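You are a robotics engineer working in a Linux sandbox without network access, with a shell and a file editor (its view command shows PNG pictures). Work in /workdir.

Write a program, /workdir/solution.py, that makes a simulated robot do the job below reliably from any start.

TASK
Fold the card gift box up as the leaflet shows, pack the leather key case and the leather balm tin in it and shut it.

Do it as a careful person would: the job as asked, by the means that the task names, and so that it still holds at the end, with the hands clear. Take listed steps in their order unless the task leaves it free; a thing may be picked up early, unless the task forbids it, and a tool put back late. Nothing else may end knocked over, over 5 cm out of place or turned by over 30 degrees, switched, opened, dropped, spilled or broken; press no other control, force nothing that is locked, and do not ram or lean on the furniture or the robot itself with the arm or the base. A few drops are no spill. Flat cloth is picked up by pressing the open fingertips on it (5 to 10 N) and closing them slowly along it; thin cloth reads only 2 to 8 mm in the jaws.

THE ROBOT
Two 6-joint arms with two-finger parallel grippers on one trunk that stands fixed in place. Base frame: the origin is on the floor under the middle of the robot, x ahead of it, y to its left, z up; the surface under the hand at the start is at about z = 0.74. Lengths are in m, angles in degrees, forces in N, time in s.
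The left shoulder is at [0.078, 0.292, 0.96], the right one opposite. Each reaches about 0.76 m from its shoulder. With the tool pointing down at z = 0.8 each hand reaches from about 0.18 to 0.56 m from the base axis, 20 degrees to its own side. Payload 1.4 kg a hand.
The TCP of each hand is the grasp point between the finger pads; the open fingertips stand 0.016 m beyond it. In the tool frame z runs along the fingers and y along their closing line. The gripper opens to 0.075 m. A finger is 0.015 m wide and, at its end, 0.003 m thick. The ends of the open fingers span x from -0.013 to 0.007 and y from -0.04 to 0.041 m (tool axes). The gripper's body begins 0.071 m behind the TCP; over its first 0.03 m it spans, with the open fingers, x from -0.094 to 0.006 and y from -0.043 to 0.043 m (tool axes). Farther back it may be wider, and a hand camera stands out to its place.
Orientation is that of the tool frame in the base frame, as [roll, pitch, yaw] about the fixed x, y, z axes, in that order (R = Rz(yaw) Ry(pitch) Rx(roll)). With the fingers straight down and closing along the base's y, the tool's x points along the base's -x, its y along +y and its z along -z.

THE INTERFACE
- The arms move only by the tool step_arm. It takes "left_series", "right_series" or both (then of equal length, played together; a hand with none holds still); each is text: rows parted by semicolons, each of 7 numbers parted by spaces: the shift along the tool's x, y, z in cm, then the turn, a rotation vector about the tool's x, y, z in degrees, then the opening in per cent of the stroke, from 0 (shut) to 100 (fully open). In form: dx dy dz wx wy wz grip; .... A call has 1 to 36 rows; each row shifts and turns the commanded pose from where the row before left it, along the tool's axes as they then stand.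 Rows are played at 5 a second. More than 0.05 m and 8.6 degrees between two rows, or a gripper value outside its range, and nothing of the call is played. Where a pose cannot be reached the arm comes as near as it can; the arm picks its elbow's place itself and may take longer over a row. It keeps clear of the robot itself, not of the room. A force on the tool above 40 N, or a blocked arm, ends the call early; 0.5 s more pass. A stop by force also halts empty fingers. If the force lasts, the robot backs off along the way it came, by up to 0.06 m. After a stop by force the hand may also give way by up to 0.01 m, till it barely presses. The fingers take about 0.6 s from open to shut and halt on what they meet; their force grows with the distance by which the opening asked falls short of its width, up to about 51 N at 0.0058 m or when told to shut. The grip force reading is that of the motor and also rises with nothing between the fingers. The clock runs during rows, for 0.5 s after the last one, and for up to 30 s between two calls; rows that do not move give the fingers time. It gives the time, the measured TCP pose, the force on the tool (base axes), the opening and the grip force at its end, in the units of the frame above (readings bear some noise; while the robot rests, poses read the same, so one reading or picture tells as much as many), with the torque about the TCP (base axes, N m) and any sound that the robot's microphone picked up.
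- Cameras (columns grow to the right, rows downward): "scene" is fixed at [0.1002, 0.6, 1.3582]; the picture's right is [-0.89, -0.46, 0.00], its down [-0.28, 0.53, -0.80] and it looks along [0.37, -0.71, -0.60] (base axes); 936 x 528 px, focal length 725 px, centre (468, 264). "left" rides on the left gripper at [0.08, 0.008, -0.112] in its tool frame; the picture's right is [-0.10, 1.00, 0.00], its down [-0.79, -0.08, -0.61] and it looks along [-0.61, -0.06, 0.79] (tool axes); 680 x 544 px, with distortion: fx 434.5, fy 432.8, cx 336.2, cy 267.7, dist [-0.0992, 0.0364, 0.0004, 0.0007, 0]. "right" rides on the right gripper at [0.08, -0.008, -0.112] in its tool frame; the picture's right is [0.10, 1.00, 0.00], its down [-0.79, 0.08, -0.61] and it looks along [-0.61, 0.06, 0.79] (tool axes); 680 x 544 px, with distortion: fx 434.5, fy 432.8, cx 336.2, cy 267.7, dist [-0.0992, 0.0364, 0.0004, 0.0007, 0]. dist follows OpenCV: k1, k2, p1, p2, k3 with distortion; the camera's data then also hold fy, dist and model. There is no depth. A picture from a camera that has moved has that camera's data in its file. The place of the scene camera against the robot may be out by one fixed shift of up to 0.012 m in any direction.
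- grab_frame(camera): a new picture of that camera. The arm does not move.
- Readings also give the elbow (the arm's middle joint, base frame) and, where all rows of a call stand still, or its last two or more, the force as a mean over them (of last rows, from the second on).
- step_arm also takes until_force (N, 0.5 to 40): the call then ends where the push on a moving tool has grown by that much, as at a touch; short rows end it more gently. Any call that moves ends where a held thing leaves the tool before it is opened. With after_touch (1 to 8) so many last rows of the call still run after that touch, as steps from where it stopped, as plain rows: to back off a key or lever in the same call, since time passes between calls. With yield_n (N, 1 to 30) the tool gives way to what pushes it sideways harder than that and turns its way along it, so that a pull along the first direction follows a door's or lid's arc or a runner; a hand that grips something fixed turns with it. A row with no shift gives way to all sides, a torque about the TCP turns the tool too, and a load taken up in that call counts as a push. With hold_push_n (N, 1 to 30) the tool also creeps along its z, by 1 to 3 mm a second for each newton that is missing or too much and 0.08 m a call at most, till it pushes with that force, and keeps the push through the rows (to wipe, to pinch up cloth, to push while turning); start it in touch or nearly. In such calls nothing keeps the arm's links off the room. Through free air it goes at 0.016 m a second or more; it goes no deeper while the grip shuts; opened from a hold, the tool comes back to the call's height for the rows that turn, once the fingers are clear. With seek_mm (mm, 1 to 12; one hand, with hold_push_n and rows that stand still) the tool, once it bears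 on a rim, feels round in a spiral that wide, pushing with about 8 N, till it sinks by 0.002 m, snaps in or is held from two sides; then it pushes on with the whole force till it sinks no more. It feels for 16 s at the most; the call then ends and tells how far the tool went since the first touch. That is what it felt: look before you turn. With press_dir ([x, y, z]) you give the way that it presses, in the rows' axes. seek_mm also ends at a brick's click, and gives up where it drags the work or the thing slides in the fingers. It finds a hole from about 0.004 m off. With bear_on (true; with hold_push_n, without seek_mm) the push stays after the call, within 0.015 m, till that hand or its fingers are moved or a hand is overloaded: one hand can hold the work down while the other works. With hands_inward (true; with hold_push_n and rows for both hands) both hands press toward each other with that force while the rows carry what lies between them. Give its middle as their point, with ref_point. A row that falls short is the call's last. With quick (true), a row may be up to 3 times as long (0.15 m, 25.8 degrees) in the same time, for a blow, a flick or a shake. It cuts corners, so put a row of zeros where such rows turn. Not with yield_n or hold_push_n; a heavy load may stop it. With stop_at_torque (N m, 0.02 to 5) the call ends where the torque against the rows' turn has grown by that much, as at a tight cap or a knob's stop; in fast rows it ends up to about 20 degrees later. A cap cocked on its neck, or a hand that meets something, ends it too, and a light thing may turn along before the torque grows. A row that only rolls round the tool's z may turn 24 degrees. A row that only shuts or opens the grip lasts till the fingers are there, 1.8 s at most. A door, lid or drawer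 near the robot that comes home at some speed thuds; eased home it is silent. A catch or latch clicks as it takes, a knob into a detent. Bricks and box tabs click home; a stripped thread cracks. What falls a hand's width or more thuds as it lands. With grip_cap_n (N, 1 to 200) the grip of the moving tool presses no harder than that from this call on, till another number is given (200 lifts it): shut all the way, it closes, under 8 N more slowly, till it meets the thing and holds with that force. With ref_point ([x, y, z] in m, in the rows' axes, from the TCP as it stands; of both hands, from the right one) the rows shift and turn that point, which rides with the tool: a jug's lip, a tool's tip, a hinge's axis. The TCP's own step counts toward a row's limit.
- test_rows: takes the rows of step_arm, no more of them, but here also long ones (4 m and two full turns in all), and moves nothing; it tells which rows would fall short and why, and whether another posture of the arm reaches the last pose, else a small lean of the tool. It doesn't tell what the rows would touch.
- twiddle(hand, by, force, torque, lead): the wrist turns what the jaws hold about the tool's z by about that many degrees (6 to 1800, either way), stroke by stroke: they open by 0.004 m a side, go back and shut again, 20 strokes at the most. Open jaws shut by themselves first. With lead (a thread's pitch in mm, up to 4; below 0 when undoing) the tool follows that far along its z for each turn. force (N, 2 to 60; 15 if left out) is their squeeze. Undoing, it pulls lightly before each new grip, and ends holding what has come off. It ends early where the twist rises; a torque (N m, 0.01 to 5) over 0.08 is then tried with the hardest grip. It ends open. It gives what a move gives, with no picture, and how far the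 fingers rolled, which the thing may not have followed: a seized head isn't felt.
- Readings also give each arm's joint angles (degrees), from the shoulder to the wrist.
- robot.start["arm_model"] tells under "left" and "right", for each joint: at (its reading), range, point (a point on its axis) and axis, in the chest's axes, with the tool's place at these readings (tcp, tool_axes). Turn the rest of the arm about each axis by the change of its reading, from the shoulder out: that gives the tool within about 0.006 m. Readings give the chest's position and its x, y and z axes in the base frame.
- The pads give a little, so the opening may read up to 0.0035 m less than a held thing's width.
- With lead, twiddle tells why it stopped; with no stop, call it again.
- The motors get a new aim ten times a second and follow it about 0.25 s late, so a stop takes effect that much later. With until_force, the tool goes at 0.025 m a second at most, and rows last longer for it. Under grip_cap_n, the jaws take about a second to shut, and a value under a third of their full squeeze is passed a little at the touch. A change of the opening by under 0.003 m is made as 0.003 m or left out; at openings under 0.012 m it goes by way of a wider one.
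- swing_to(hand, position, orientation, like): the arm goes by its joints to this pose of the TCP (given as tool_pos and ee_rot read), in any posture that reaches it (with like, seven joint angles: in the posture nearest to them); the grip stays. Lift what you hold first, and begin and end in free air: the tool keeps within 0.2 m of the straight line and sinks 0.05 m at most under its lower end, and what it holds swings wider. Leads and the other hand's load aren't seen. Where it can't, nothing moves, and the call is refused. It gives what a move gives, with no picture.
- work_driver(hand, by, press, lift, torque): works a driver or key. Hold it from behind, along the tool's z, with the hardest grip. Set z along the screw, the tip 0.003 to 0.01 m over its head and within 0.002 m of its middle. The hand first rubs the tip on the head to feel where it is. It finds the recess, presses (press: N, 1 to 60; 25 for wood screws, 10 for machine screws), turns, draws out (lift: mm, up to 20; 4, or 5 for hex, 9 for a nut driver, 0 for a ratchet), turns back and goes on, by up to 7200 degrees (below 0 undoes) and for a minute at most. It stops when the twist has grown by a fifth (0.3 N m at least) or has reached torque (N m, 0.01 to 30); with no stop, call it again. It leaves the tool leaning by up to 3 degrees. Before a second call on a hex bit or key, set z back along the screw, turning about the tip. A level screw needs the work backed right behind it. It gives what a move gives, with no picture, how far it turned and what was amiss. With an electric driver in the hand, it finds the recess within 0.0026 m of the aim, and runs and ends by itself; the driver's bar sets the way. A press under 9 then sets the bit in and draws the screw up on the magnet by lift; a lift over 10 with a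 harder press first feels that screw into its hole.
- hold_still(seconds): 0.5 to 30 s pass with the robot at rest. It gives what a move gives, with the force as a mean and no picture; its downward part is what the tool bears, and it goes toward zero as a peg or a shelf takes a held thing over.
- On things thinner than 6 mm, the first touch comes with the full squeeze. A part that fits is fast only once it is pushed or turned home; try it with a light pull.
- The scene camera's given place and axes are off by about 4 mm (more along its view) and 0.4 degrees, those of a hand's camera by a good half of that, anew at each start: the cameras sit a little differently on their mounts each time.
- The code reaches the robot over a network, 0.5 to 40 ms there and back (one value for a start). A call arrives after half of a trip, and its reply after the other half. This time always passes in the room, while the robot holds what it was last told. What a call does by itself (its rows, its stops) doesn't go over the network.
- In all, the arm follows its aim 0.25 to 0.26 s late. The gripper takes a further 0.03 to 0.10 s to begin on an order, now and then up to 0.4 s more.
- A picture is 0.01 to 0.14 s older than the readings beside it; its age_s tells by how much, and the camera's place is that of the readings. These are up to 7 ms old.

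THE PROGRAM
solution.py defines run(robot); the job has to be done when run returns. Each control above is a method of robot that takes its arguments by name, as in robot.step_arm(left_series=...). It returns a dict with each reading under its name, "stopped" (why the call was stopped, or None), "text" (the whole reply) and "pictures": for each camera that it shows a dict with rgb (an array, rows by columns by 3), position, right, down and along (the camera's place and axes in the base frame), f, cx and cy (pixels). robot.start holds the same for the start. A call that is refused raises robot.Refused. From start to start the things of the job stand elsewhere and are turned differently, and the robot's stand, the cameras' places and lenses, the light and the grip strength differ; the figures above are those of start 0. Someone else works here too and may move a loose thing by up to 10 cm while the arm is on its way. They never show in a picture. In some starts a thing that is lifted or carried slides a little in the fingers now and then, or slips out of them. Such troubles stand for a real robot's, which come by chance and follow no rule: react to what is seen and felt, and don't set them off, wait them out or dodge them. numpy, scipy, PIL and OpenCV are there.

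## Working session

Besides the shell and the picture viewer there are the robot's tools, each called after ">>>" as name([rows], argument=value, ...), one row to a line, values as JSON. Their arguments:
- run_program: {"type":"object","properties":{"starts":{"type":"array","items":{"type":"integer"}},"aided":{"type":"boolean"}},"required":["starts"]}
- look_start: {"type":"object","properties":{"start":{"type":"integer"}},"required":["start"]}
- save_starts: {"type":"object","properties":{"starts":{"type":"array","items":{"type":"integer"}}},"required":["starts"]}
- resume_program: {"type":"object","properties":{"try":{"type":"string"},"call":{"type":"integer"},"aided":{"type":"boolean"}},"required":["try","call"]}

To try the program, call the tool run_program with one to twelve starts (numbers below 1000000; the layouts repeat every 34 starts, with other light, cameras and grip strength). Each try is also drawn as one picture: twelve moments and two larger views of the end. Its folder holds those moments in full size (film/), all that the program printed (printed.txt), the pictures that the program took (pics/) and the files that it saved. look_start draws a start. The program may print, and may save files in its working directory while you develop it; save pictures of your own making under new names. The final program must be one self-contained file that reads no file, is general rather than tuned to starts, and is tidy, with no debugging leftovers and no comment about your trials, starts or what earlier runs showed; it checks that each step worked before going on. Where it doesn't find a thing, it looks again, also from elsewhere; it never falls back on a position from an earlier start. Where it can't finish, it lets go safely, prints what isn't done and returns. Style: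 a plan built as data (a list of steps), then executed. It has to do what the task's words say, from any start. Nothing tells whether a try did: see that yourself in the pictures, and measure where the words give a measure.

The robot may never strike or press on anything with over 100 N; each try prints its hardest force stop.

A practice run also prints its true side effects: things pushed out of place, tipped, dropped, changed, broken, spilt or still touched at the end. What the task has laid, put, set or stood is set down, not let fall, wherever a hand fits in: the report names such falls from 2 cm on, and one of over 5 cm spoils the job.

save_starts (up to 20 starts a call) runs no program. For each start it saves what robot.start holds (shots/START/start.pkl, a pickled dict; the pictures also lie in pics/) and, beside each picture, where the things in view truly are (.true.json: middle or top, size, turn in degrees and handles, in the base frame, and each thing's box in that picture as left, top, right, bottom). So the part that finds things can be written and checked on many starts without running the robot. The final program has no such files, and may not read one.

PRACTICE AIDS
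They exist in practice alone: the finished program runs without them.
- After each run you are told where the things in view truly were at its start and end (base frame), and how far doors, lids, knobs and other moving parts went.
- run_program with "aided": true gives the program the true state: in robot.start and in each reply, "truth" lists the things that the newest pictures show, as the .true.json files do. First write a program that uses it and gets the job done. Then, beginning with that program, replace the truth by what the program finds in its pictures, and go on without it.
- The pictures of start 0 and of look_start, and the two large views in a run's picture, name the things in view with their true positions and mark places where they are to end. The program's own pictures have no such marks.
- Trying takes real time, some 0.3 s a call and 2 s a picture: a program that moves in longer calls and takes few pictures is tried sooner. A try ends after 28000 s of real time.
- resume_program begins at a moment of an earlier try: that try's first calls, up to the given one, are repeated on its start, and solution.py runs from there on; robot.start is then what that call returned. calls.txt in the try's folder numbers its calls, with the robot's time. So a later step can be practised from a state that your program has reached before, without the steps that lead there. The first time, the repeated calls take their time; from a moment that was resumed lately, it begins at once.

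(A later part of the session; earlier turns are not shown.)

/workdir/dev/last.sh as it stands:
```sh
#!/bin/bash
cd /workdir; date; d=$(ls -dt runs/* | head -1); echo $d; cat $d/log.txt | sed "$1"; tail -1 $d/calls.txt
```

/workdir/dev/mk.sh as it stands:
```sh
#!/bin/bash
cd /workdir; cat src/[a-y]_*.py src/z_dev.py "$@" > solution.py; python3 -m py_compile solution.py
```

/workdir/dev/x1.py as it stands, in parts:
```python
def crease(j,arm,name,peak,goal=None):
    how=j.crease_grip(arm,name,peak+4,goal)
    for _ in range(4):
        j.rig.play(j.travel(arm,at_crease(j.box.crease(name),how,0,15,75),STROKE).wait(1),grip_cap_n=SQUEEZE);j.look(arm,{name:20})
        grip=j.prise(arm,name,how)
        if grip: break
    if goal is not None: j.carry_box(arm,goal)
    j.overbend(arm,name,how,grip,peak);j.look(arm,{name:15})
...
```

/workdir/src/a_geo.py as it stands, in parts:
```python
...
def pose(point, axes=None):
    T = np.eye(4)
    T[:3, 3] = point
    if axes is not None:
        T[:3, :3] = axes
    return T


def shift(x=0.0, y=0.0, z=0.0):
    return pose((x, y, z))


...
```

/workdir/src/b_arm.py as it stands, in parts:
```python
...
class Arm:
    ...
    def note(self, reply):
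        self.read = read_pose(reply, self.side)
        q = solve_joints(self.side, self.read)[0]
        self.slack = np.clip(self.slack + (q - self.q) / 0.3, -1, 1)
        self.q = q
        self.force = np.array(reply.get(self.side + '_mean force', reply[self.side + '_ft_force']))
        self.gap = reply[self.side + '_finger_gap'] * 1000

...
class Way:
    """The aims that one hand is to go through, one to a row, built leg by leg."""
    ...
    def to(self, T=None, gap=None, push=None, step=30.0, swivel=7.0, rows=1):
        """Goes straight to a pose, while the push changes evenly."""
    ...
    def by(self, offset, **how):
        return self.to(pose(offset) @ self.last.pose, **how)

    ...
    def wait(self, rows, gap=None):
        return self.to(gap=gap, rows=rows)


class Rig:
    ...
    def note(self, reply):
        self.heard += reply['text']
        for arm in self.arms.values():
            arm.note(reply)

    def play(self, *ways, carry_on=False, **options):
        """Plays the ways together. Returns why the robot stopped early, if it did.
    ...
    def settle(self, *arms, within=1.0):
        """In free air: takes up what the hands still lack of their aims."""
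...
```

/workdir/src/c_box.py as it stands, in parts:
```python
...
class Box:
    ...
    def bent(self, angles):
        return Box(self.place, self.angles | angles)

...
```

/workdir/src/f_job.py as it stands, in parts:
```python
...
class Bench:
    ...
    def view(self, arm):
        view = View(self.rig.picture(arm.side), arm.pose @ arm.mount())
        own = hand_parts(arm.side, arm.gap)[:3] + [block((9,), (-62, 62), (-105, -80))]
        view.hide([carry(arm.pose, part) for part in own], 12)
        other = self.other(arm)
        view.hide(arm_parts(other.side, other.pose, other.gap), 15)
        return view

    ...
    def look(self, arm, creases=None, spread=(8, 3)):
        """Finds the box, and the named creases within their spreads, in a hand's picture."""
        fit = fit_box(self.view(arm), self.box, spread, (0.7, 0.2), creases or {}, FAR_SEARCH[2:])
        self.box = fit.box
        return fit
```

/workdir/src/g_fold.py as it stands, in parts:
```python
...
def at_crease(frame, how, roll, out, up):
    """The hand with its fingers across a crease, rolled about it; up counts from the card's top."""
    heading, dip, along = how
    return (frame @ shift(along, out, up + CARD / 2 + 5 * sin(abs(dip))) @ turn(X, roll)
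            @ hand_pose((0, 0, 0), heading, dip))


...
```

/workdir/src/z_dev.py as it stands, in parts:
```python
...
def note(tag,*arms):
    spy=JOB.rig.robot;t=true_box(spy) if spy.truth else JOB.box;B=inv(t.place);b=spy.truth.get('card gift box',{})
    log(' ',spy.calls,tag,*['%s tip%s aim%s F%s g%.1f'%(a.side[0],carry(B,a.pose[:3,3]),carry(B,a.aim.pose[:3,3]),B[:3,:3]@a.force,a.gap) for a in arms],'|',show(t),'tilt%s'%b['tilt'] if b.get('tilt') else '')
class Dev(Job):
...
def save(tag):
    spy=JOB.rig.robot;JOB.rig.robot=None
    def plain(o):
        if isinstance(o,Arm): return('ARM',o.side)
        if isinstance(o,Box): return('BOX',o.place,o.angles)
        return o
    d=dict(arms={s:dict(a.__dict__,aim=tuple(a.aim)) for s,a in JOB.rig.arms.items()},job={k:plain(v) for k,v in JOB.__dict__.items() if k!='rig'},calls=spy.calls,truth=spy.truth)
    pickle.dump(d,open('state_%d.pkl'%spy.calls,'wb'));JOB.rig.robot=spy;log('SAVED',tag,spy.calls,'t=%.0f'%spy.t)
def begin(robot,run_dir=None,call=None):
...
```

>>> resume_program(try="030_start9", call=172, aided=true)

```text
start 9: the program ran to its end; ended at 421 s after 13 calls; force stops 0; side effects: none; picture: runs/033_start9/film.png
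truly, at the start (base frame, m): card gift box middle [0.448, -0.058, 0.741], turned 148.0 degrees; leather key case middle [0.567, 0.209, 0.75], turned -21.0 degrees; card gift box inside top [0.447, -0.059, 0.743], turned 148.0 degrees; leather balm tin middle [0.443, 0.249, 0.75], turned -82.0 degrees; card gift box lid flap middle [0.311, -0.28, 0.741], turned to 0.0 degrees (shut 90.0, open 0.0); card gift box left lid wing middle [0.438, -0.266, 0.741], turned to 0.0 degrees (shut 90.0, open 0.0); card gift box lid middle [0.354, -0.21, 0.741], turned to -0.0 degrees (shut 90.0, open 0.0); card gift box right lid wing middle [0.267, -0.16, 0.741], turned to 0.0 degrees (shut 90.0, open 0.0); card gift box back wall middle [0.4, -0.136, 0.741], turned to -0.0 degrees (shut 90.0, open 0.0); card gift box left back ear middle [0.495, -0.195, 0.741], turned to 0.0 degrees (shut 90.0, open 0.0); card gift box right back ear middle [0.305, -0.077, 0.741], turned to 0.0 degrees (shut 90.0, open 0.0)
truly, at the end (base frame, m): card gift box middle [0.402, -0.032, 0.741], turned 180.0 degrees; leather key case middle [0.457, 0.365, 0.75], turned -41.0 degrees; card gift box inside top [0.402, -0.033, 0.743], turned 180.0 degrees; card gift box wall top middle [0.403, 0.065, 0.785], turned to 54.1 degrees (shut 90.0, open 0.0); card gift box inner wall middle [0.403, 0.04, 0.793], turned to 62.1 degrees (shut 90.0, open 0.0); card gift box front wall middle [0.403, 0.051, 0.762], turned to 52.2 degrees (shut 90.0, open 0.0); card gift box back wall middle [0.402, -0.124, 0.742], turned to 0.2 degrees (shut 90.0, open 0.0); card gift box left back ear middle [0.462, -0.099, 0.769], turned to 82.1 degrees (shut 90.0, open 0.0); card gift box left front ear middle [0.461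, 0.034, 0.769], turned to 85.5 degrees (shut 90.0, open 0.0); card gift box right back ear middle [0.343, -0.095, 0.769], turned to 88.7 degrees (shut 90.0, open 0.0); card gift box right front ear middle [0.344, 0.033, 0.769], turned to 86.9 degrees (shut 90.0, open 0.0); card gift box lid middle [0.402, -0.211, 0.742], turned to -0.3 degrees (shut 90.0, open 0.0); card gift box left side middle [0.49, -0.032, 0.767], turned to 86.8 degrees (shut 90.0, open 0.0); card gift box right side middle [0.314, -0.031, 0.767], turned to 86.5 degrees (shut 90.0, open 0.0); card gift box left lid wing middle [0.503, -0.214, 0.742], turned to 0.1 degrees (shut 90.0, open 0.0); card gift box right lid wing middle [0.301, -0.214, 0.742], turned to 0.2 degrees (shut 90.0, open 0.0)
truly, parts that move: card gift box lid flap turns from 90 (shut) to 0 (open) degrees: 0 at the start, 0 to 0 on the way, 0 at the end; card gift box left lid wing turns from 90 (shut) to 0 (open) degrees: 0 at the start, 0 to 0.1 on the way, 0.1 at the end; card gift box lid turns from 90 (shut) to 0 (open) degrees: -0 at the start, -0.4 to -0 on the way, -0.3 at the end; card gift box right lid wing turns from 90 (shut) to 0 (open) degrees: 0 at the start, 0 to 0.2 on the way, 0.2 at the end; card gift box back wall turns from 90 (shut) to 0 (open) degrees: -0 at the start, -0 to 0.4 on the way, 0.2 at the end; card gift box left back ear turns from 90 (shut) to 0 (open) degrees: 0 at the start, 0 to 82.1 on the way, 82.1 at the end; card gift box right back ear turns from 90 (shut) to 0 (open) degrees: 0 at the start, 0 to 88.7 on the way, 88.7 at the end; card gift box inner wall turns from 90 (shut) to 0 (open) degrees: 110.9 at the start, 62.1 to 110.9 on the way, 62.1 at the end
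```

```bash
cd /workdir && dev/last.sh 's/fe+=.*be-=[0-9]*/~/'
```

```text
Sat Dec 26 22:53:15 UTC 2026
runs/033_start9
  173 gap14 l tip[  1.3 -63.2  23.7] aim[  0.2 -63.   24.4] F[ 1.8 -1.6 -2.2] g14.0 | 402.6 -31.6 179.7 fr=89 to=71 in=100 s+=88 ~ 
  174 cap l tip[  1.3 -63.8  23.8] aim[  0.2 -63.   24.4] F[ 2.5 -2.   0.1] g11.7 | 402.6 -31.6 179.7 fr=90 to=70 in=105 s+=88 ~ 
  175 lean12 l tip[  0.5 -64.1  19.9] aim[  0.2 -60.   26.1] F[-6.7  5.5  8. ] g12.5 | 402.6 -31.6 179.7 fr=90 to=70 in=106 s+=88 ~ 
  176 lean24 l tip[  1.1 -63.1  19.2] aim[  0.2 -57.9  28.9] F[-3.8  4.9  6.7] g18.7 | 402.6 -31.6 179.7 fr=89 to=68 in=97 s+=88 ~ 
  177 lean36 l tip[  0.8 -62.   18.5] aim[  0.2 -57.1  32.3] F[-1.7  5.7  6.2] g25.4 | 402.6 -31.6 179.7 fr=88 to=66 in=90 s+=88 ~ 
  178 lean45 l tip[  0.8 -61.4  19.4] aim[  0.2 -57.5  34.9] F[-2.2  5.1  8.3] g30.8 | 402.6 -31.6 179.7 fr=87 to=61 in=86 s+=88 ~ 
  179 press18 l tip[  1.3 -62.6  16.7] aim[  0.3 -57.3  34.9] F[-1.   5.9 16.6] g30.8 r tip[10.1 47.8 -3.8] aim[ 0.5 44.2  4.8] F[ 0.8  0.7 26.1] g0.0 | 402.8 -31.4 179.8 fr=87 to=61 in=86 s+=88 ~ 
  180 press25 l tip[  3.6 -63.7  13.7] aim[  0.3 -57.3  34.9] F[-2.5  5.8 21.3] g31.2 r tip[10.  47.8 -3.8] aim[ 0.5 44.2  4.8] F[ 0.8  0.8 26.3] g0.0 | 402.8 -31.4 179.8 fr=87 to=64 in=84 s+=89 ~ 
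  181 press32 l tip[  4.3 -64.6  11.4] aim[  0.3 -57.3  34.9] F[ 0.2  6.5 27.3] g31.6 r tip[ 9.8 47.7 -3.7] aim[ 0.5 44.2  4.8] F[ 1.2  0.7 26.5] g0.0 | 402.8 -31.4 179.8 fr=87 to=66 in=82 s+=89 ~ 
  183 free l tip[ -7.9 -91.9  70.6] aim[ -8.5 -92.1  69.7] F[-4.5  0.7 -3.6] g54.6 r tip[10.2 47.8 -3.9] aim[ 0.5 44.2  4.8] F[ 1.2  2.6 27.8] g0.0 | 402.8 -31.4 179.8 fr=52 to=54 in=62 s+=87 ~ 
  184 free l tip[ -8.1 -92.3  70.3] aim[ -8.7 -92.3  69.7] F[-0.5  0.4 -1. ] g54.6 r tip[-1.2 90.2 57.1] aim[ 0.  90.8 56.9] F[ 0.9 -0.4 -3.4] g0.0 | 402.4 -31.6 179.7 fr=52 to=54 in=62 s+=86 ~ 
  185 look r 0.56 402.0 -30.1 180.2 fr=90 to=90 in=90 | true 402.4 -31.6 179.7 fr=52 to=54 in=62
SAVED front 185 t=421
185 420.6 s grab_frame
```

```bash
cd /workdir && cat > dev/x7.py <<'E'
def experiment(robot):
    j=begin(robot,'032_start9',182);L,R=j.left,j.right;how=j.how
    fr=j.box.crease('front')
    j.rig.play(Way(L).wait(4,20),carry_on=True,grip_cap_n=200);note('gap20',L)
    j.rig.play(Way(L).wait(4,40),carry_on=True);note('gap40',L)
    j.rig.play(Way(L).by(70*Z,push=0*Z).wait(2,75));note('up',L);j.view(L);j.view(R)
    T=lambda up:at_crease(fr,(how[0],0,0),0,-4.5,54+up)
    j.rig.play(Way(L).to(T(12),0).wait(3));j.rig.settle(L)
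    j.rig.play(Way(L).to(T(0),rows=3))
    for f in(5,10,15,20,26,32):
        j.rig.play(Way(L).to(push=-f*Z,rows=3).wait(2),carry_on=True);note('press%d'%f,L)
    j.view(R)
    j.rig.play(Way(L).to(push=0*Z,rows=4).by(40*Z));note('free',L,R)
    j.rig.play(Way(R).to(push=0*Z,rows=3).to(R.aim.pose@shift(z=-70)));note('free',L,R)
    j.box=j.box.bent({'front':90,'top':90,'inner':90});j.look(R,{'front':5,'top':5,'inner':5});save('front')
E
dev/mk.sh dev/x7.py
```

```text
(no output)
```

>>> resume_program(try="032_start9", call=182, aided=true)

```text
start 9: the program ran to its end; ended at 444 s after 20 calls; force stops 0; side effects: none; picture: runs/034_start9/film.png
truly, at the start (base frame, m): card gift box middle [0.448, -0.058, 0.741], turned 148.0 degrees; leather key case middle [0.567, 0.209, 0.75], turned -21.0 degrees; card gift box inside top [0.447, -0.059, 0.743], turned 148.0 degrees; leather balm tin middle [0.443, 0.249, 0.75], turned -82.0 degrees; card gift box lid flap middle [0.311, -0.28, 0.741], turned to 0.0 degrees (shut 90.0, open 0.0); card gift box left lid wing middle [0.438, -0.266, 0.741], turned to 0.0 degrees (shut 90.0, open 0.0); card gift box lid middle [0.354, -0.21, 0.741], turned to -0.0 degrees (shut 90.0, open 0.0); card gift box right lid wing middle [0.267, -0.16, 0.741], turned to 0.0 degrees (shut 90.0, open 0.0); card gift box back wall middle [0.4, -0.136, 0.741], turned to -0.0 degrees (shut 90.0, open 0.0); card gift box left back ear middle [0.495, -0.195, 0.741], turned to 0.0 degrees (shut 90.0, open 0.0); card gift box right back ear middle [0.305, -0.077, 0.741], turned to 0.0 degrees (shut 90.0, open 0.0)
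truly, at the end (base frame, m): card gift box middle [0.403, -0.031, 0.741], turned 180.0 degrees; leather key case middle [0.457, 0.365, 0.75], turned -41.0 degrees; card gift box inside top [0.403, -0.033, 0.743], turned 180.0 degrees; card gift box wall top middle [0.403, 0.032, 0.792], turned to 91.1 degrees (shut 90.0, open 0.0); card gift box back wall middle [0.402, -0.124, 0.742], turned to 0.1 degrees (shut 90.0, open 0.0); card gift box left back ear middle [0.461, -0.098, 0.767], turned to 82.1 degrees (shut 90.0, open 0.0); card gift box right back ear middle [0.344, -0.095, 0.767], turned to 88.7 degrees (shut 90.0, open 0.0); card gift box inner wall middle [0.403, 0.028, 0.767], turned to 88.1 degrees (shut 90.0, open 0.0); card gift box front wall middle [0.403, 0.036, 0.767], turned to 89.4 degrees (shut 90.0, open 0.0); card gift box left front ear middle [0.46, 0.032, 0.767], turned to 89.6 degrees (shut 90.0, open 0.0); card gift box lid middle [0.402, -0.211, 0.742], turned to -0.1 degrees (shut 90.0, open 0.0); card gift box right front ear middle [0.345, 0.032, 0.767], turned to 89.6 degrees (shut 90.0, open 0.0); card gift box left side middle [0.489, -0.031, 0.767], turned to 89.3 degrees (shut 90.0, open 0.0); card gift box right side middle [0.316, -0.031, 0.767], turned to 89.3 degrees (shut 90.0, open 0.0); card gift box right lid wing middle [0.301, -0.213, 0.742], turned to 0.2 degrees (shut 90.0, open 0.0); card gift box left lid wing middle [0.503, -0.214, 0.742], turned to 0.1 degrees (shut 90.0, open 0.0)
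truly, parts that move: card gift box lid flap turns from 90 (shut) to 0 (open) degrees: 0 at the start, 0 to 0.1 on the way, 0.1 at the end; card gift box left lid wing turns from 90 (shut) to 0 (open) degrees: 0 at the start, 0 to 0.1 on the way, 0.1 at the end; card gift box lid turns from 90 (shut) to 0 (open) degrees: -0 at the start, -0.1 to -0 on the way, -0.1 at the end; card gift box right lid wing turns from 90 (shut) to 0 (open) degrees: 0 at the start, 0 to 0.2 on the way, 0.2 at the end; card gift box back wall turns from 90 (shut) to 0 (open) degrees: -0 at the start, -0 to 0.2 on the way, 0.1 at the end; card gift box left back ear turns from 90 (shut) to 0 (open) degrees: 0 at the start, 0 to 82.1 on the way, 82.1 at the end; card gift box right back ear turns from 90 (shut) to 0 (open) degrees: 0 at the start, 0 to 88.7 on the way, 88.7 at the end; card gift box inner wall turns from 90 (shut) to 0 (open) degrees: 110.9 at the start, 88.1 to 110.9 on the way, 88.1 at the end
```

```bash
cd /workdir && dev/last.sh 's/fe+=.*be-=[0-9]*/~/'
```

```text
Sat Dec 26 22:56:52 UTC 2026
runs/034_start9
  183 gap20 l tip[ 57.1 -65.7   6.2] aim[ 55.2 -63.9   8.4] F[-1.3  1.  -0.9] g19.9 | 402.8 -31.4 179.8 fr=90 to=78 in=102 s+=89 ~ 
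  184 gap40 l tip[ 57.  -65.3   8.3] aim[ 55.2 -63.9   8.4] F[ 1.7 -1.4 -0.3] g39.8 | 402.8 -31.4 179.8 fr=90 to=78 in=102 s+=89 ~ 
  185 up l tip[ 55.5 -63.8  79.7] aim[ 55.2 -63.9  78.4] F[ 0.5 -0.  -1.3] g74.9 | 402.8 -31.4 179.8 fr=90 to=78 in=102 s+=89 ~ 
   TEXT 193 heard: click, click
  193 press5 l tip[  3.  -62.9  53.2] aim[  0.2 -61.8  55.5] F[ 1.4 -1.3  4.8] g0.0 | 402.8 -31.4 179.8 fr=90 to=81 in=98 s+=89 ~ 
  194 press10 l tip[  3.3 -63.2  52.1] aim[  0.2 -61.8  55.5] F[-1.6  1.   9.4] g0.0 | 402.8 -31.4 179.8 fr=90 to=81 in=98 s+=89 ~ 
  195 press15 l tip[  3.3 -63.4  51.2] aim[  0.2 -61.8  55.5] F[-3.5  2.5 13.8] g0.0 | 402.8 -31.4 179.8 fr=90 to=81 in=98 s+=89 ~ 
  196 press20 l tip[  3.4 -63.   49.8] aim[  0.  -61.6  55.5] F[-2.8  1.7 18.4] g0.0 | 402.8 -31.2 180.0 fr=90 to=83 in=96 s+=89 ~ 
  197 press26 l tip[  5.  -64.7  46.9] aim[  0.  -61.6  55.5] F[-1.9  2.3 23.2] g0.0 | 402.8 -31.2 180.0 fr=90 to=88 in=91 s+=89 ~ 
  198 press32 l tip[  5.6 -64.9  45. ] aim[  0.  -61.6  55.5] F[-0.1  0.4 28.1] g0.0 | 402.8 -31.2 180.0 fr=90 to=91 in=88 s+=89 ~ 
  200 free l tip[  0.5 -60.9 100.8] aim[  0.  -61.6  95.5] F[-3.2  2.2 -0.2] g0.0 r tip[10.4 47.8 -3.6] aim[ 0.7 44.4  4.8] F[ 1.3  0.8 27.4] g0.0 | 402.8 -31.2 180.0 fr=89 to=91 in=88 s+=89 ~ 
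  201 free l tip[  0.3 -60.9 100.6] aim[ -0.  -61.6  95.5] F[ 1.4 -1.1 -1.1] g0.0 r tip[ 0.5 89.3 58.4] aim[ 0.5 91.2 56.9] F[-0.2 -1.8 -2.5] g0.0 | 402.6 -31.2 179.9 fr=89 to=91 in=88 s+=89 ~ 
  202 look r 0.39 400.9 -29.4 180.8 fr=81 to=82 in=89 | true 402.6 -31.2 179.9 fr=89 to=91 in=88
SAVED front 202 t=444
202 443.7 s grab_frame
```

```bash
cd /workdir && sed -i "s/        self.gap = reply\[self.side + '_finger_gap'\] \* 1000/        self.gap = reply[self.side + '_finger_gap'] * 1000\n        self.squeeze = reply[self.side + '_grip_force']/" src/b_arm.py && sed -i "s/F%s g%.1f'%(a.side\[0\],carry(B,a.pose\[:3,3\]),carry(B,a.aim.pose\[:3,3\]),B\[:3,:3\]@a.force,a.gap)/F%s g%.1f\/%.0f'%(a.side[0],carry(B,a.pose[:3,3]),carry(B,a.aim.pose[:3,3]),B[:3,:3]@a.force,a.gap,a.squeeze)/" src/z_dev.py && cat > dev/x7.py <<'E'
def experiment(robot):
    j=begin(robot,'030_start9',172);L,R=j.left,j.right;how=j.how
    fr=j.box.crease('front');low=lambda gap,up=3,al=0:at_crease(fr,(how[0],how[1],al),0,2-gap/2,up)
    j.rig.play(Way(L).to(low(9,10),0,-4*Z,rows=3).wait(2),carry_on=True,grip_cap_n=13);note('cap',L)
    for f in(14,20,25,30):
        j.rig.play(Way(L).to(low(9,0),push=-f*Z,rows=3).wait(2),carry_on=True);note('drag%d'%f,L)
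    j.rig.play(Way(L).to(push=0*Z,rows=5).wait(2),carry_on=True,grip_cap_n=200);note('squeezed',L)
    j.rig.play(Way(L).wait(4,30),carry_on=True);note('gap30',L)
    j.rig.play(Way(L).by(70*Z,push=0*Z).wait(2,75));note('up',L);j.view(L)
    T=lambda up:at_crease(fr,(how[0],0,0),0,-4.5,54+up)
    j.rig.play(Way(L).to(T(12),0).wait(3));j.rig.settle(L)
    j.rig.play(Way(L).to(T(0),rows=3))
    for f in(12,28):
        j.rig.play(Way(L).to(push=-f*Z,rows=4).wait(2),carry_on=True);note('press%d'%f,L)
    j.rig.play(Way(L).to(push=0*Z,rows=4).by(40*Z));note('free',L,R)
    j.rig.play(Way(R).to(push=0*Z,rows=3).to(R.aim.pose@shift(z=-70)));note('free',L,R)
    j.box=j.box.bent({'front':90,'top':90,'inner':90});j.look(R,{'front':5,'top':5,'inner':5});save('front')
E
dev/mk.sh dev/x7.py
```

```text
(no output)
```

>>> resume_program(try="030_start9", call=172, aided=true)

```text
start 9: the program ran to its end; ended at 427 s after 19 calls; force stops 0; side effects: none; picture: runs/035_start9/film.png
truly, at the start (base frame, m): card gift box middle [0.448, -0.058, 0.741], turned 148.0 degrees; leather key case middle [0.567, 0.209, 0.75], turned -21.0 degrees; card gift box inside top [0.447, -0.059, 0.743], turned 148.0 degrees; leather balm tin middle [0.443, 0.249, 0.75], turned -82.0 degrees; card gift box lid flap middle [0.311, -0.28, 0.741], turned to 0.0 degrees (shut 90.0, open 0.0); card gift box left lid wing middle [0.438, -0.266, 0.741], turned to 0.0 degrees (shut 90.0, open 0.0); card gift box lid middle [0.354, -0.21, 0.741], turned to -0.0 degrees (shut 90.0, open 0.0); card gift box right lid wing middle [0.267, -0.16, 0.741], turned to 0.0 degrees (shut 90.0, open 0.0); card gift box back wall middle [0.4, -0.136, 0.741], turned to -0.0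 degrees (shut 90.0, open 0.0); card gift box left back ear middle [0.495, -0.195, 0.741], turned to 0.0 degrees (shut 90.0, open 0.0); card gift box right back ear middle [0.305, -0.077, 0.741], turned to 0.0 degrees (shut 90.0, open 0.0)
truly, at the end (base frame, m): card gift box middle [0.403, -0.031, 0.741], turned 180.0 degrees; leather key case middle [0.457, 0.365, 0.75], turned -41.0 degrees; card gift box inside top [0.403, -0.033, 0.743], turned 180.0 degrees; card gift box wall top middle [0.403, 0.032, 0.793], turned to 89.9 degrees (shut 90.0, open 0.0); card gift box back wall middle [0.402, -0.124, 0.742], turned to 0.1 degrees (shut 90.0, open 0.0); card gift box left back ear middle [0.461, -0.099, 0.767], turned to 82.1 degrees (shut 90.0, open 0.0); card gift box right back ear middle [0.344, -0.095, 0.767], turned to 88.7 degrees (shut 90.0, open 0.0); card gift box inner wall middle [0.403, 0.028, 0.767], turned to 89.3 degrees (shut 90.0, open 0.0); card gift box front wall middle [0.403, 0.035, 0.767], turned to 89.4 degrees (shut 90.0, open 0.0); card gift box left front ear middle [0.46, 0.032, 0.767], turned to 89.6 degrees (shut 90.0, open 0.0); card gift box right front ear middle [0.345, 0.032, 0.767], turned to 89.6 degrees (shut 90.0, open 0.0); card gift box lid middle [0.402, -0.211, 0.742], turned to -0.1 degrees (shut 90.0, open 0.0); card gift box left side middle [0.49, -0.032, 0.767], turned to 89.2 degrees (shut 90.0, open 0.0); card gift box right side middle [0.316, -0.031, 0.767], turned to 89.2 degrees (shut 90.0, open 0.0); card gift box left lid wing middle [0.503, -0.214, 0.742], turned to 0.1 degrees (shut 90.0, open 0.0); card gift box right lid wing middle [0.301, -0.214, 0.742], turned to 0.2 degrees (shut 90.0, open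 0.0)
truly, parts that move: card gift box lid flap turns from 90 (shut) to 0 (open) degrees: 0 at the start, 0 to 0 on the way, 0 at the end; card gift box left lid wing turns from 90 (shut) to 0 (open) degrees: 0 at the start, 0 to 0.1 on the way, 0.1 at the end; card gift box lid turns from 90 (shut) to 0 (open) degrees: -0 at the start, -0.1 to -0 on the way, -0.1 at the end; card gift box right lid wing turns from 90 (shut) to 0 (open) degrees: 0 at the start, 0 to 0.2 on the way, 0.2 at the end; card gift box back wall turns from 90 (shut) to 0 (open) degrees: -0 at the start, -0 to 0.2 on the way, 0.1 at the end; card gift box left back ear turns from 90 (shut) to 0 (open) degrees: 0 at the start, 0 to 82.1 on the way, 82.1 at the end; card gift box right back ear turns from 90 (shut) to 0 (open) degrees: 0 at the start, 0 to 88.7 on the way, 88.7 at the end; card gift box inner wall turns from 90 (shut) to 0 (open) degrees: 110.9 at the start, 89.3 to 110.9 on the way, 89.3 at the end
```

```bash
cd /workdir && dev/last.sh 's/fe+=.*be-=[0-9]*/~/'
```

```text
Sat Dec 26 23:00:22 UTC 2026
runs/035_start9
  173 cap l tip[  1.8 -64.2  18.9] aim[  0.2 -64.   12.4] F[-0.5 -0.1  3.7] g8.6/29 | 402.6 -31.6 179.7 fr=90 to=70 in=110 s+=88 ~ 
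  174 drag14 l tip[  1.7 -64.7  15.1] aim[  0.2 -64.    2.4] F[-0.5  0.7 18.8] g8.6/29 | 402.6 -31.6 179.7 fr=90 to=70 in=110 s+=88 ~ 
  175 drag20 l tip[  1.9 -64.9  13.7] aim[  0.2 -64.    2.4] F[ 1.3  0.1 23.2] g8.6/29 | 402.6 -31.6 179.7 fr=90 to=71 in=109 s+=88 ~ 
  176 drag25 l tip[  3.5 -65.9  11.5] aim[  0.2 -64.    2.4] F[ 1.2 -0.4 28. ] g9.0/29 | 402.6 -31.6 179.7 fr=90 to=73 in=108 s+=88 ~ 
  177 drag30 l tip[  5.2 -67.1   6.2] aim[  0.2 -64.    2.4] F[-0.4  0.8 30.4] g9.0/30 | 402.6 -31.6 179.7 fr=90 to=78 in=102 s+=89 ~ 
  178 squeezed l tip[  1.6 -64.3  17.1] aim[  0.2 -64.    2.4] F[ 1.5 -0.6  6. ] g9.0/30 | 402.6 -31.6 179.7 fr=90 to=79 in=101 s+=89 ~ 
  179 gap30 l tip[  0.2 -63.3   8. ] aim[  0.2 -64.    2.4] F[ 1.4 -0.9  2.8] g29.6/0 | 402.6 -31.6 179.7 fr=90 to=79 in=100 s+=89 ~ 
  180 up l tip[  0.4 -65.1  73. ] aim[  0.2 -64.   72.4] F[ 3.3 -2.1 -1. ] g74.9/0 | 402.6 -31.6 179.7 fr=90 to=79 in=100 s+=89 ~ 
   TEXT 187 heard: click, click
  187 press12 l tip[  2.4 -64.   51.6] aim[  0.2 -62.   55.5] F[ 0.9 -0.4 11.7] g0.0/34 | 402.8 -31.6 179.8 fr=90 to=81 in=98 s+=89 ~ 
  188 press28 l tip[  4.6 -65.   46.1] aim[  0.2 -62.   55.5] F[-0.7  1.2 25.1] g0.0/34 | 402.8 -31.6 179.8 fr=90 to=89 in=90 s+=89 ~ 
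  189 free l tip[  0.7 -62.2  98.5] aim[  0.2 -61.8  95.5] F[ 0.9 -0.4 -2.1] g0.0/33 r tip[10.2 47.9 -3.8] aim[ 0.5 44.2  4.8] F[ 0.1  0.8 27.6] g0.0/35 | 402.8 -31.4 179.8 fr=89 to=90 in=89 s+=89 ~ 
  190 free l tip[  0.7 -61.9  98.2] aim[  0.2 -61.8  95.5] F[ 0.6 -0.4 -1.8] g0.0/34 r tip[ 0.3 88.5 60.3] aim[ 0.6 91.  56.9] F[-5.8 -0.8 -2.3] g0.0/36 | 402.8 -31.4 179.8 fr=89 to=90 in=89 s+=89 ~ 
  191 look r 0.38 400.5 -28.7 180.9 fr=81 to=81 in=89 | true 402.8 -31.4 179.8 fr=89 to=90 in=89
SAVED front 191 t=427
191 426.8 s grab_frame
```

```bash
cd /workdir && sed -n '/    def prise/,/    def overbend/p' runs/023_start9/solution.py; sed 's/fe+=.*be-=[0-9]*/~/' runs/023_start9/log.txt | head -60; cat dev/fake.py dev/load.py dev/util.py; head -5 runs/023_start9/calls.txt; ls -la --time-style=full-iso runs/023_start9 | head; ls -la --time-style=full-iso runs/022_start9 | head -5
```

```text
    def prise(self, arm, name, how):
        """Pins the parent with one finger and rolls the panel's edge up with the other."""
        frame, length, angle = self.box.crease(name), length_of(name), self.box.angles[name]
        down, inward = -frame[:3, 2], -frame[:3, 1]
        back = min(STROKE - 8 - length * cos(angle), 20)

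        def rolled(roll, gap, back, lift=0.0):
            T = at_crease(frame, how, roll, -back + (gap / 2 + 1) * cos(roll), (gap / 2 + 1) * sin(roll) + lift)
            pinned = carry(frame, (how[2], -back + 12 * (roll < 0), 0)) - T[:3, 3]
            push = 22 * down + 3 * inward
            return T, np.r_[push, np.cross(pinned, push)]

        self.rig.play(Way(arm).to(rolled(-2.3, STROKE, back, 25)[0], STROKE).to(rolled(-2.3, STROKE, back, 6)[0], step=8))
        self.rig.settle(arm)
        T, push = rolled(-2.3, STROKE, back)
        self.rig.play(Way(arm).to(T, step=4).to(push=push, rows=3).wait(2))
        T, push = rolled(-2.3, back + length * cos(angle), back)
        self.rig.play(Way(arm).to(T, 0, push, rows=3).wait(3), grip_cap_n=13)
        note('pinched', arm)
        way, first = Way(arm), np.clip(arm.gap - length * cos(angle), 3, 25)
        for share in steps(0, 1, 0.14):
            bent, back = angle + (58 - angle) * share, first * (1 - share) + 1
            out, up = back + length * cos(bent), length * sin(bent)
            roll, gap = min(bearing(out, up), 44), np.hypot(out, up) - 1
            T, push = rolled(roll, gap, back)
            way.add(T, gap - 3 - 9 * share, push)
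        slipped = self.rig.play(way.wait(8), grip_cap_n=24)
        note('prised', arm)
        if slipped:
            return None
        way = Way(arm)
        for roll in steps(roll, 0, 7):
            T, push = rolled(roll, STROKE - 10, 1)
            way.add(T, STROKE - 10, push * 0.6)
        self.rig.play(way.wait(1), grip_cap_n=SQUEEZE)
        note('unrolled', arm)
        return self.stand_up(arm, name, how, 22.0)

    def stand_up(self, arm, name, how, angle):
        """With one finger in the crease, shuts the fingers on a raised panel, which stands it upright.

        Returns how far from the crease they then hold it.
        """
        frame, length = self.box.crease(name), length_of(name)
        depth, way = length * sin(angle), Way(arm)
        for bent in steps(angle - 5, 90, 6):
            climbed = max(length - depth / sin(min(bent, max(angle, 50))), 0)
            gap = (length - climbed) * cos(bent)
            way.add(at_crease(frame, how, 0, climbed * cos(bent) + gap / 2, climbed * sin(bent)), max(gap - 5, 0),
                    -10 * frame[:3, 2])
        self.rig.play(way.to(gap=0, rows=2).to(push=-3 * frame[:3, 2], rows=2))
        note('gripped', arm)
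        if not 1.0 < arm.gap < 6.5:
            return None
        grip = np.clip(carry(inv(frame), arm.pose[:3, 3])[2], 6, length - 8)
        self.rig.play(Way(arm).to(by_faces(frame, how, 90, grip), rows=2))
        self.box.angles[name] = 90.0
        return grip

    def overbend(self, arm, name, how, grip, peak):
   chose l [-82.   0.   0.] room 40
  40 took l tip[ 169.4 -257.1    0.3] aim[ 165.8 -258.     3.5] F[2.  0.7 0.2] g51.1 | 448.3 -57.6 148.3  
   chose l [134.   0.  -8.] room 21
  47 took l tip[  38.9 -287.7    7. ] aim[  39.3 -289.2    8.4] F[9.  2.3 1.1] g49.9 | 448.3 -57.6 148.3  
SAVED aside 50 t=105
   chose r [180  20   0] room 11
  52 look r 1.00 446.5 -58.1 148.1  | true 448.2 -57.8 148.3 
  56 pinched r tip[106.5   4.3  -0.1] aim[103.1   0.1   1.8] F[ 4.2  1.1 23.1] g67.1 | 446.2 -56.6 148.2  
  57 prised r tip[97.6  4.3 12.3] aim[108.5  -0.5  21.6] F[ 1.5 -0.5 19.9] g37.8 | 451.0 -60.8 148.0 s+=20 
  58 unrolled r tip[119.3   3.5   2.3] aim[123.   -0.4   3.2] F[ 0.5 -1.8 14.3] g64.4 | 451.0 -60.8 148.0 s+=20 
  59 gripped r tip[91.7  1.1 35. ] aim[94.1  1.9 29.5] F[2.1 7.6 5.8] g2.7 | 454.6 -62.0 147.0 s+=88 
  61 carried r tip[92.3  0.9 36.5] aim[99.9  1.5 35. ] F[-2.1 -3.3  1.9] g2.7 | 412.2 -25.6 149.9 s+=86 
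  62 bent r tip[61.8  1.3 19.1] aim[69.6  1.4 17.5] F[2.2 3.3 9.2] g2.7 | 412.2 -25.6 149.9 s+=144 fe+=-14 be+=-14 
  64 released r tip[94.2  0.1 86.7] aim[96.   0.3 84.9] F[-0.9 -1.1 -4. ] g40.2 | 404.2 -22.4 149.9 s+=86 fe+=-9 be+=-10 
  65 look r 0.86 400.6 -22.1 149.6 s+=89 | true 404.2 -22.4 149.9 s+=86
   chose r [ 0 10  0] room 14
  67 look r 0.92 401.2 -22.9 149.9  | true 404.2 -22.4 149.9 
  73 pinched r tip[-100.6    0.    -3. ] aim[-102.6   -0.5    1. ] F[-2.8 -0.2 18.6] g64.0 | 406.6 -24.0 149.7 s+=85 fe+=-9 be+=-10 
  74 prised r tip[-93.2   0.1   9.9] aim[-105.8    0.4   20.8] F[ 0.8  1.2 23.7] g37.1 | 403.0 -22.0 150.2 s+=85 fe+=-9 be+=-10 s-=14 
  75 unrolled r tip[-115.2   -1.2   -0.6] aim[-120.2    0.5    2.4] F[ 1.6  3.  12.6] g64.7 | 403.0 -22.0 150.2 s+=85 fe+=-9 be+=-10 s-=14 
  76 gripped r tip[-88.   -1.1  38.2] aim[-91.3   0.4  28.7] F[4.  6.4 4.5] g2.3 | 399.6 -20.8 150.7 s+=85 fe+=-9 be+=-10 s-=87 
  78 bent r tip[-54.2  -0.5  22.9] aim[-57.3   0.6  19.1] F[ 1.9  1.3 11. ] g3.5 | 400.6 -20.8 150.9 s+=85 ~-9 
  80 released r tip[-89.7   0.9  86.6] aim[-88.4   1.4  84.9] F[-1.1 -2.3 -0.9] g40.2 | 407.0 -23.0 150.2 s+=85 ~-11 
  81 look r 0.67 403.1 -18.1 150.5 s-=84 | true 407.0 -23.0 150.2 s-=86
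SAVED sides 81 t=175
   chose l [1 0 0 0] room 74
  84 carried l tip[89.5 -2.5 29.1] aim[85.7 -2.5 31.9] F[-1.3  2.  -0.7] g2.0 | 396.0 47.8 174.9 s+=85 ~-11 
   chose l [180   0] room 24
   chose l [0 0] room 59
  88 look l 0.99 395.6 48.6 174.6 s+=84 s-=89 | true 396.0 47.8 174.9 s+=85 s-=86
   chose r [ 380. -131.  743. -182.    0.] room 83 apart 14
  91 holding r tip[  0.2 182.1   0.1] aim[  0.3 180.1   1.5] F[-3.3 -2.8 16.4] g0.0 | 396.0 47.9 175.0 s+=85 ~-11 
  96 ear l tip[  96.3 -103.6   28.1] aim[  95.6 -103.    29.8] F[0.8 0.4 1.7] g2.0 | 396.0 47.9 175.0 s+=84 ~-11 
  97 turned l tip[ 70.7 -28.8  31.5] aim[ 70.6 -28.2  32.1] F[-0.7  0.9 -1.2] g2.0 | 396.0 47.9 175.0 s+=85 ~-11 
  99 released l tip[ 56.9 -62.9 104.1] aim[ 55.7 -63.2 103.7] F[-4.4  1.4 -2.2] g30.0 | 396.0 47.9 175.0 s+=85 ~-11 
  101 look l 0.88 395.1 47.5 174.3 s+=84 fe+=87 s-=89 | true 396.0 47.9 175.0 s+=85 fe+=89 s-=86
  106 ear l tip[ -95.2 -103.2   28.9] aim[ -96.2 -103.    29.8] F[ 0.7 -0.7  0.8] g2.0 | 396.0 48.0 174.8 s+=85 ~-11 
  107 turned l tip[-66.3 -32.9  31.6] aim[-70.7 -28.4  31.8] F[ 2.7 -2.5  0.4] g2.3 | 395.5 47.6 175.1 s+=85 ~-11 
  109 released l tip[-54.  -64.7 104. ] aim[-55.1 -63.5 103.2] F[ 2.3 -0.9 -1.8] g30.0 | 395.2 47.6 175.1 s+=85 ~-11 
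  111 look l 0.84 395.9 50.1 175.1 s+=85 s-=89 fe-=91 | true 395.2 47.6 175.1 s+=85 s-=86 fe-=86
SAVED front ears 111 t=253
   chose l [1 0 0 0] room 75
  114 carried l tip[90.7 -2.8 29.6] aim[88.6  0.3 31.9] F[ 1.9 -7.5  1.2] g2.0 | 399.0 -49.4 190.3 s+=84 ~-11 
   chose r [180   0] room 44
   chose r [0 0] room 40
  118 look r 0.96 398.7 -49.0 190.4 s+=83 s-=89 | true 399.0 -49.4 190.3 s+=84 s-=86
   chose l [372.  98. 743.  87.  24.] room 63 apart 13
  121 holding l tip[   2.5 -153.     0.9] aim[  -0.  -150.     3.5] F[-0.6  4.9 14.7] g0.0 | 399.0 -49.4 190.3 s+=84 ~-11 
  126 ear r tip[ 96.  103.   29.3] aim[ 96.  103.   29.7] F[-0.3 -0.7  1.8] g2.0 | 399.0 -49.4 190.3 s+=84 ~-11 
  127 turned r tip[69.2 24.2 32.5] aim[70.7 28.2 32.2] F[-3.  -2.7 -1.1] g2.0 | 399.0 -49.4 190.3 fr=-2 in=1 s+=84 ~-11 tilt1
  129 released r tip[ 55.8  61.4 104.9] aim[ 56.3  63.2 103.9] F[ 0.7  0.9 -2.5] g30.0 | 399.0 -49.4 190.3 fr=-1 s+=84 ~-11 
  131 look r 0.88 398.8 -47.7 190.4 s+=83 be+=90 s-=88 | true 399.0 -49.4 190.3 s+=84 be+=89 s-=86
  134 ear r tip[-96.1 102.1  29.3] aim[-96.7 102.7  29.8] F[-1.5 -0.4  0.9] g2.3 | 399.0 -49.4 190.3 fr=-1 s+=84 ~-12 
  135 turned r tip[-67.9  27.3  32.1] aim[-70.2  28.2  31.9] F[2.3 0.5 0. ] g2.0 | 399.0 -49.4 190.3 s+=84 ~ 
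  137 released r tip[-54.6  62.4 104. ] aim[-54.5  63.2 103.3] F[ 4.2  1.  -1.2] g30.0 | 399.0 -49.4 190.3 s+=84 ~ 
  139 look r 0.81 398.9 -49.9 190.1 s+=84 s-=88 be-=88 | true 399.0 -49.4 190.3 s+=84 s-=85 be-=87
SAVED back ears 139 t=330
"""Dry run of solution.py with a kinematic stand-in for the robot: finds crashes and unreachable plans."""
import sys,os,pickle,numpy as np
os.makedirs('/tmp/fake',exist_ok=True);os.chdir('/tmp/fake')
G={};exec(compile(open('/workdir/solution.py').read(),'solution.py','exec'),G)
from scipy.spatial.transform import Rotation as Rot
class Fake:
    class Refused(Exception): pass
    def __init__(s,n):
        s.start=pickle.load(open(f'/workdir/shots/{n}/start.pkl','rb'));s.T={k:G['read_pose'](s.start,k)@G['shift'](z=-15) for k in('left','right')};s.g=dict(left=75,right=75);s.t=0
    def reply(s):
        r=dict(text='',stopped=None,t=s.t)
        for k,T in s.T.items(): r.update({k+'_tool_pos':T[:3,3]/1000,k+'_ee_rot':Rot.from_matrix(T[:3,:3]).as_euler('xyz',degrees=True),k+'_ft_force':[0,0,0],k+'_finger_gap':max(s.g[k],2.5)/1000})
        return r
    def step_arm(s,**k):
        J=G['JOB']
        for side in s.T:
            if side+'_series' in k:
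                rows=k[side+'_series'].split(';');assert len(rows)<=36
                s.g[side]=float(rows[-1].split()[6])*.75;a=J.rig.arms[side];s.T[side]=G['link_poses'](side,a.goal)[-1]@G['shift'](z=-15)
        s.t+=len(rows)*.2+.5;return s.reply()
    def hold_still(s,seconds): s.t+=seconds;return s.reply()
    def grab_frame(s,camera): return dict(s.reply(),pictures=s.start['pictures'])
Dev=G['Dev']
def look(self,arm,creases=None,**k): self.rig.robot.calls+=1;return G['Fit'](self.box,None,1.0,None)
Dev.look=look;G['true_box']=lambda spy:G['JOB'].box
play=G['Rig'].play
def checked(self,*ways,**o):
    J=G['JOB'];n=max(len(w.aims) for w in ways);worst=(99,);near=(99,)
    for i in range(n):
        P={a.side:a.aim for a in self.arms.values()};P.update({w.arm.side:w.aims[min(i,len(w.aims)-1)] for w in ways if w.aims})
        for w in ways: worst=min(worst,(round(J.room(w.arm,P[w.arm.side].pose,P[w.arm.side].gap)),w.arm.side,i,n))
        if np.linalg.norm((P['left'].pose-P['right'].pose)[:3,3])<400: near=min(near,(round(G['between_arms'](P['left'].pose,P['right'].pose)),i,n))
    if worst[0]<3 or near[0]<0: G['log']('   !!',self.robot.calls,sys._getframe(1).f_code.co_name,worst,near)
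    return play(self,*ways,**o)
G['Rig'].play=checked
G['run'](Fake(int(sys.argv[1])))
print(''.join(l for l in open('log.txt') if len(sys.argv)>2 or 'tip[' not in l))
import pickle,json,glob,os,sys,time
for _f in sorted(glob.glob('/workdir/src/[a-y]_*.py')): exec(compile(open(_f).read(),_f,'exec'))
np.set_printoptions(precision=2, suppress=True, linewidth=170)
def loadpic(base):
    p=json.load(open(base+'.json')); p['rgb']=cv2.imread(base+'.png')[:,:,::-1].copy(); return p
def overlay(view,box,camera=None,im=None):
    im=view.rgb[...,::-1].copy() if im is None else im
    im[(view.hidden>0)&(cv2.erode(view.hidden,np.ones((3,3),np.uint8))==0)]=(255,0,255)
    e=visible_edges(view,box,view.camera if camera is None else camera)
    for p,b in zip(e.pixels,e.bare): cv2.circle(im,tuple(int(round(v*16)) for v in p),14,(0,255,0) if b else (255,80,0),-1,cv2.LINE_AA,4)
    return im
import pickle,json,numpy as np,cv2
def load(i): return pickle.load(open(f'/workdir/shots/{i}/start.pkl','rb'))
def truth(i):
    T={}
    for c in ['scene','left','right']:
        for t in json.load(open(f'/workdir/shots/{i}/pics/000_{c}.true.json'))['things']: T[t['name']]=t
    return T
def loadpic(base):
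    p=json.load(open(base+'.json')); p['rgb']=cv2.imread(base+'.png')[:,:,::-1].copy(); return p
def proj(p,X):
    X=np.asarray(X,float)-np.array(p['position'])
    x=X@np.array(p['right']);y=X@np.array(p['down']);z=X@np.array(p['along'])
    x=x/z;y=y/z
    if 'dist' in p:
        k1,k2,p1,p2,k3=p['dist'];r=x*x+y*y;s=1+k1*r+k2*r*r+k3*r**3
        x,y=x*s+2*p1*x*y+p2*(r+2*x*x),y*s+p1*(r+2*y*y)+2*p2*x*y
    return np.stack([p['f']*x+p['cx'],p.get('fy',p['f'])*y+p['cy']],-1)
1 2.0 s step_arm
2 2.0 s grab_frame
3 7.7 s step_arm
4 13.0 s step_arm
5 13.1 s grab_frame
total 1608
drwxr-xr-x  5 agent agent    4096 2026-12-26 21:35:16.430374481 +0000 .
drwxr-xr-x 37 agent agent    4096 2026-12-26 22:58:08.910528224 +0000 ..
-rw-r--r--  1 agent agent    2826 1970-01-01 00:00:00.000000000 +0000 calls.txt
drwxr-xr-x  2 agent agent    4096 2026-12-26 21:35:16.410374480 +0000 film
-rw-r--r--  1 agent agent 1520192 1970-01-01 00:00:00.000000000 +0000 film.png
-rw-r--r--  1 agent agent    5524 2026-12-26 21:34:20.255247877 +0000 log.txt
drwxr-xr-x  2 agent agent    4096 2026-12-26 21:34:20.183314207 +0000 pics
-rw-r--r--  1 agent agent       0 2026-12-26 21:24:10.934404785 +0000 printed.txt
-rw-r--r--  1 agent agent   55109 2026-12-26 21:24:10.406361025 +0000 solution.py
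total 1544
drwxr-xr-x  5 agent agent    4096 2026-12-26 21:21:16.894348523 +0000 .
drwxr-xr-x 37 agent agent    4096 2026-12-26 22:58:08.910528224 +0000 ..
-rw-r--r--  1 agent agent    1831 1970-01-01 00:00:00.000000000 +0000 calls.txt
drwxr-xr-x  2 agent agent    4096 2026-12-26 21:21:16.882348523 +0000 film
```

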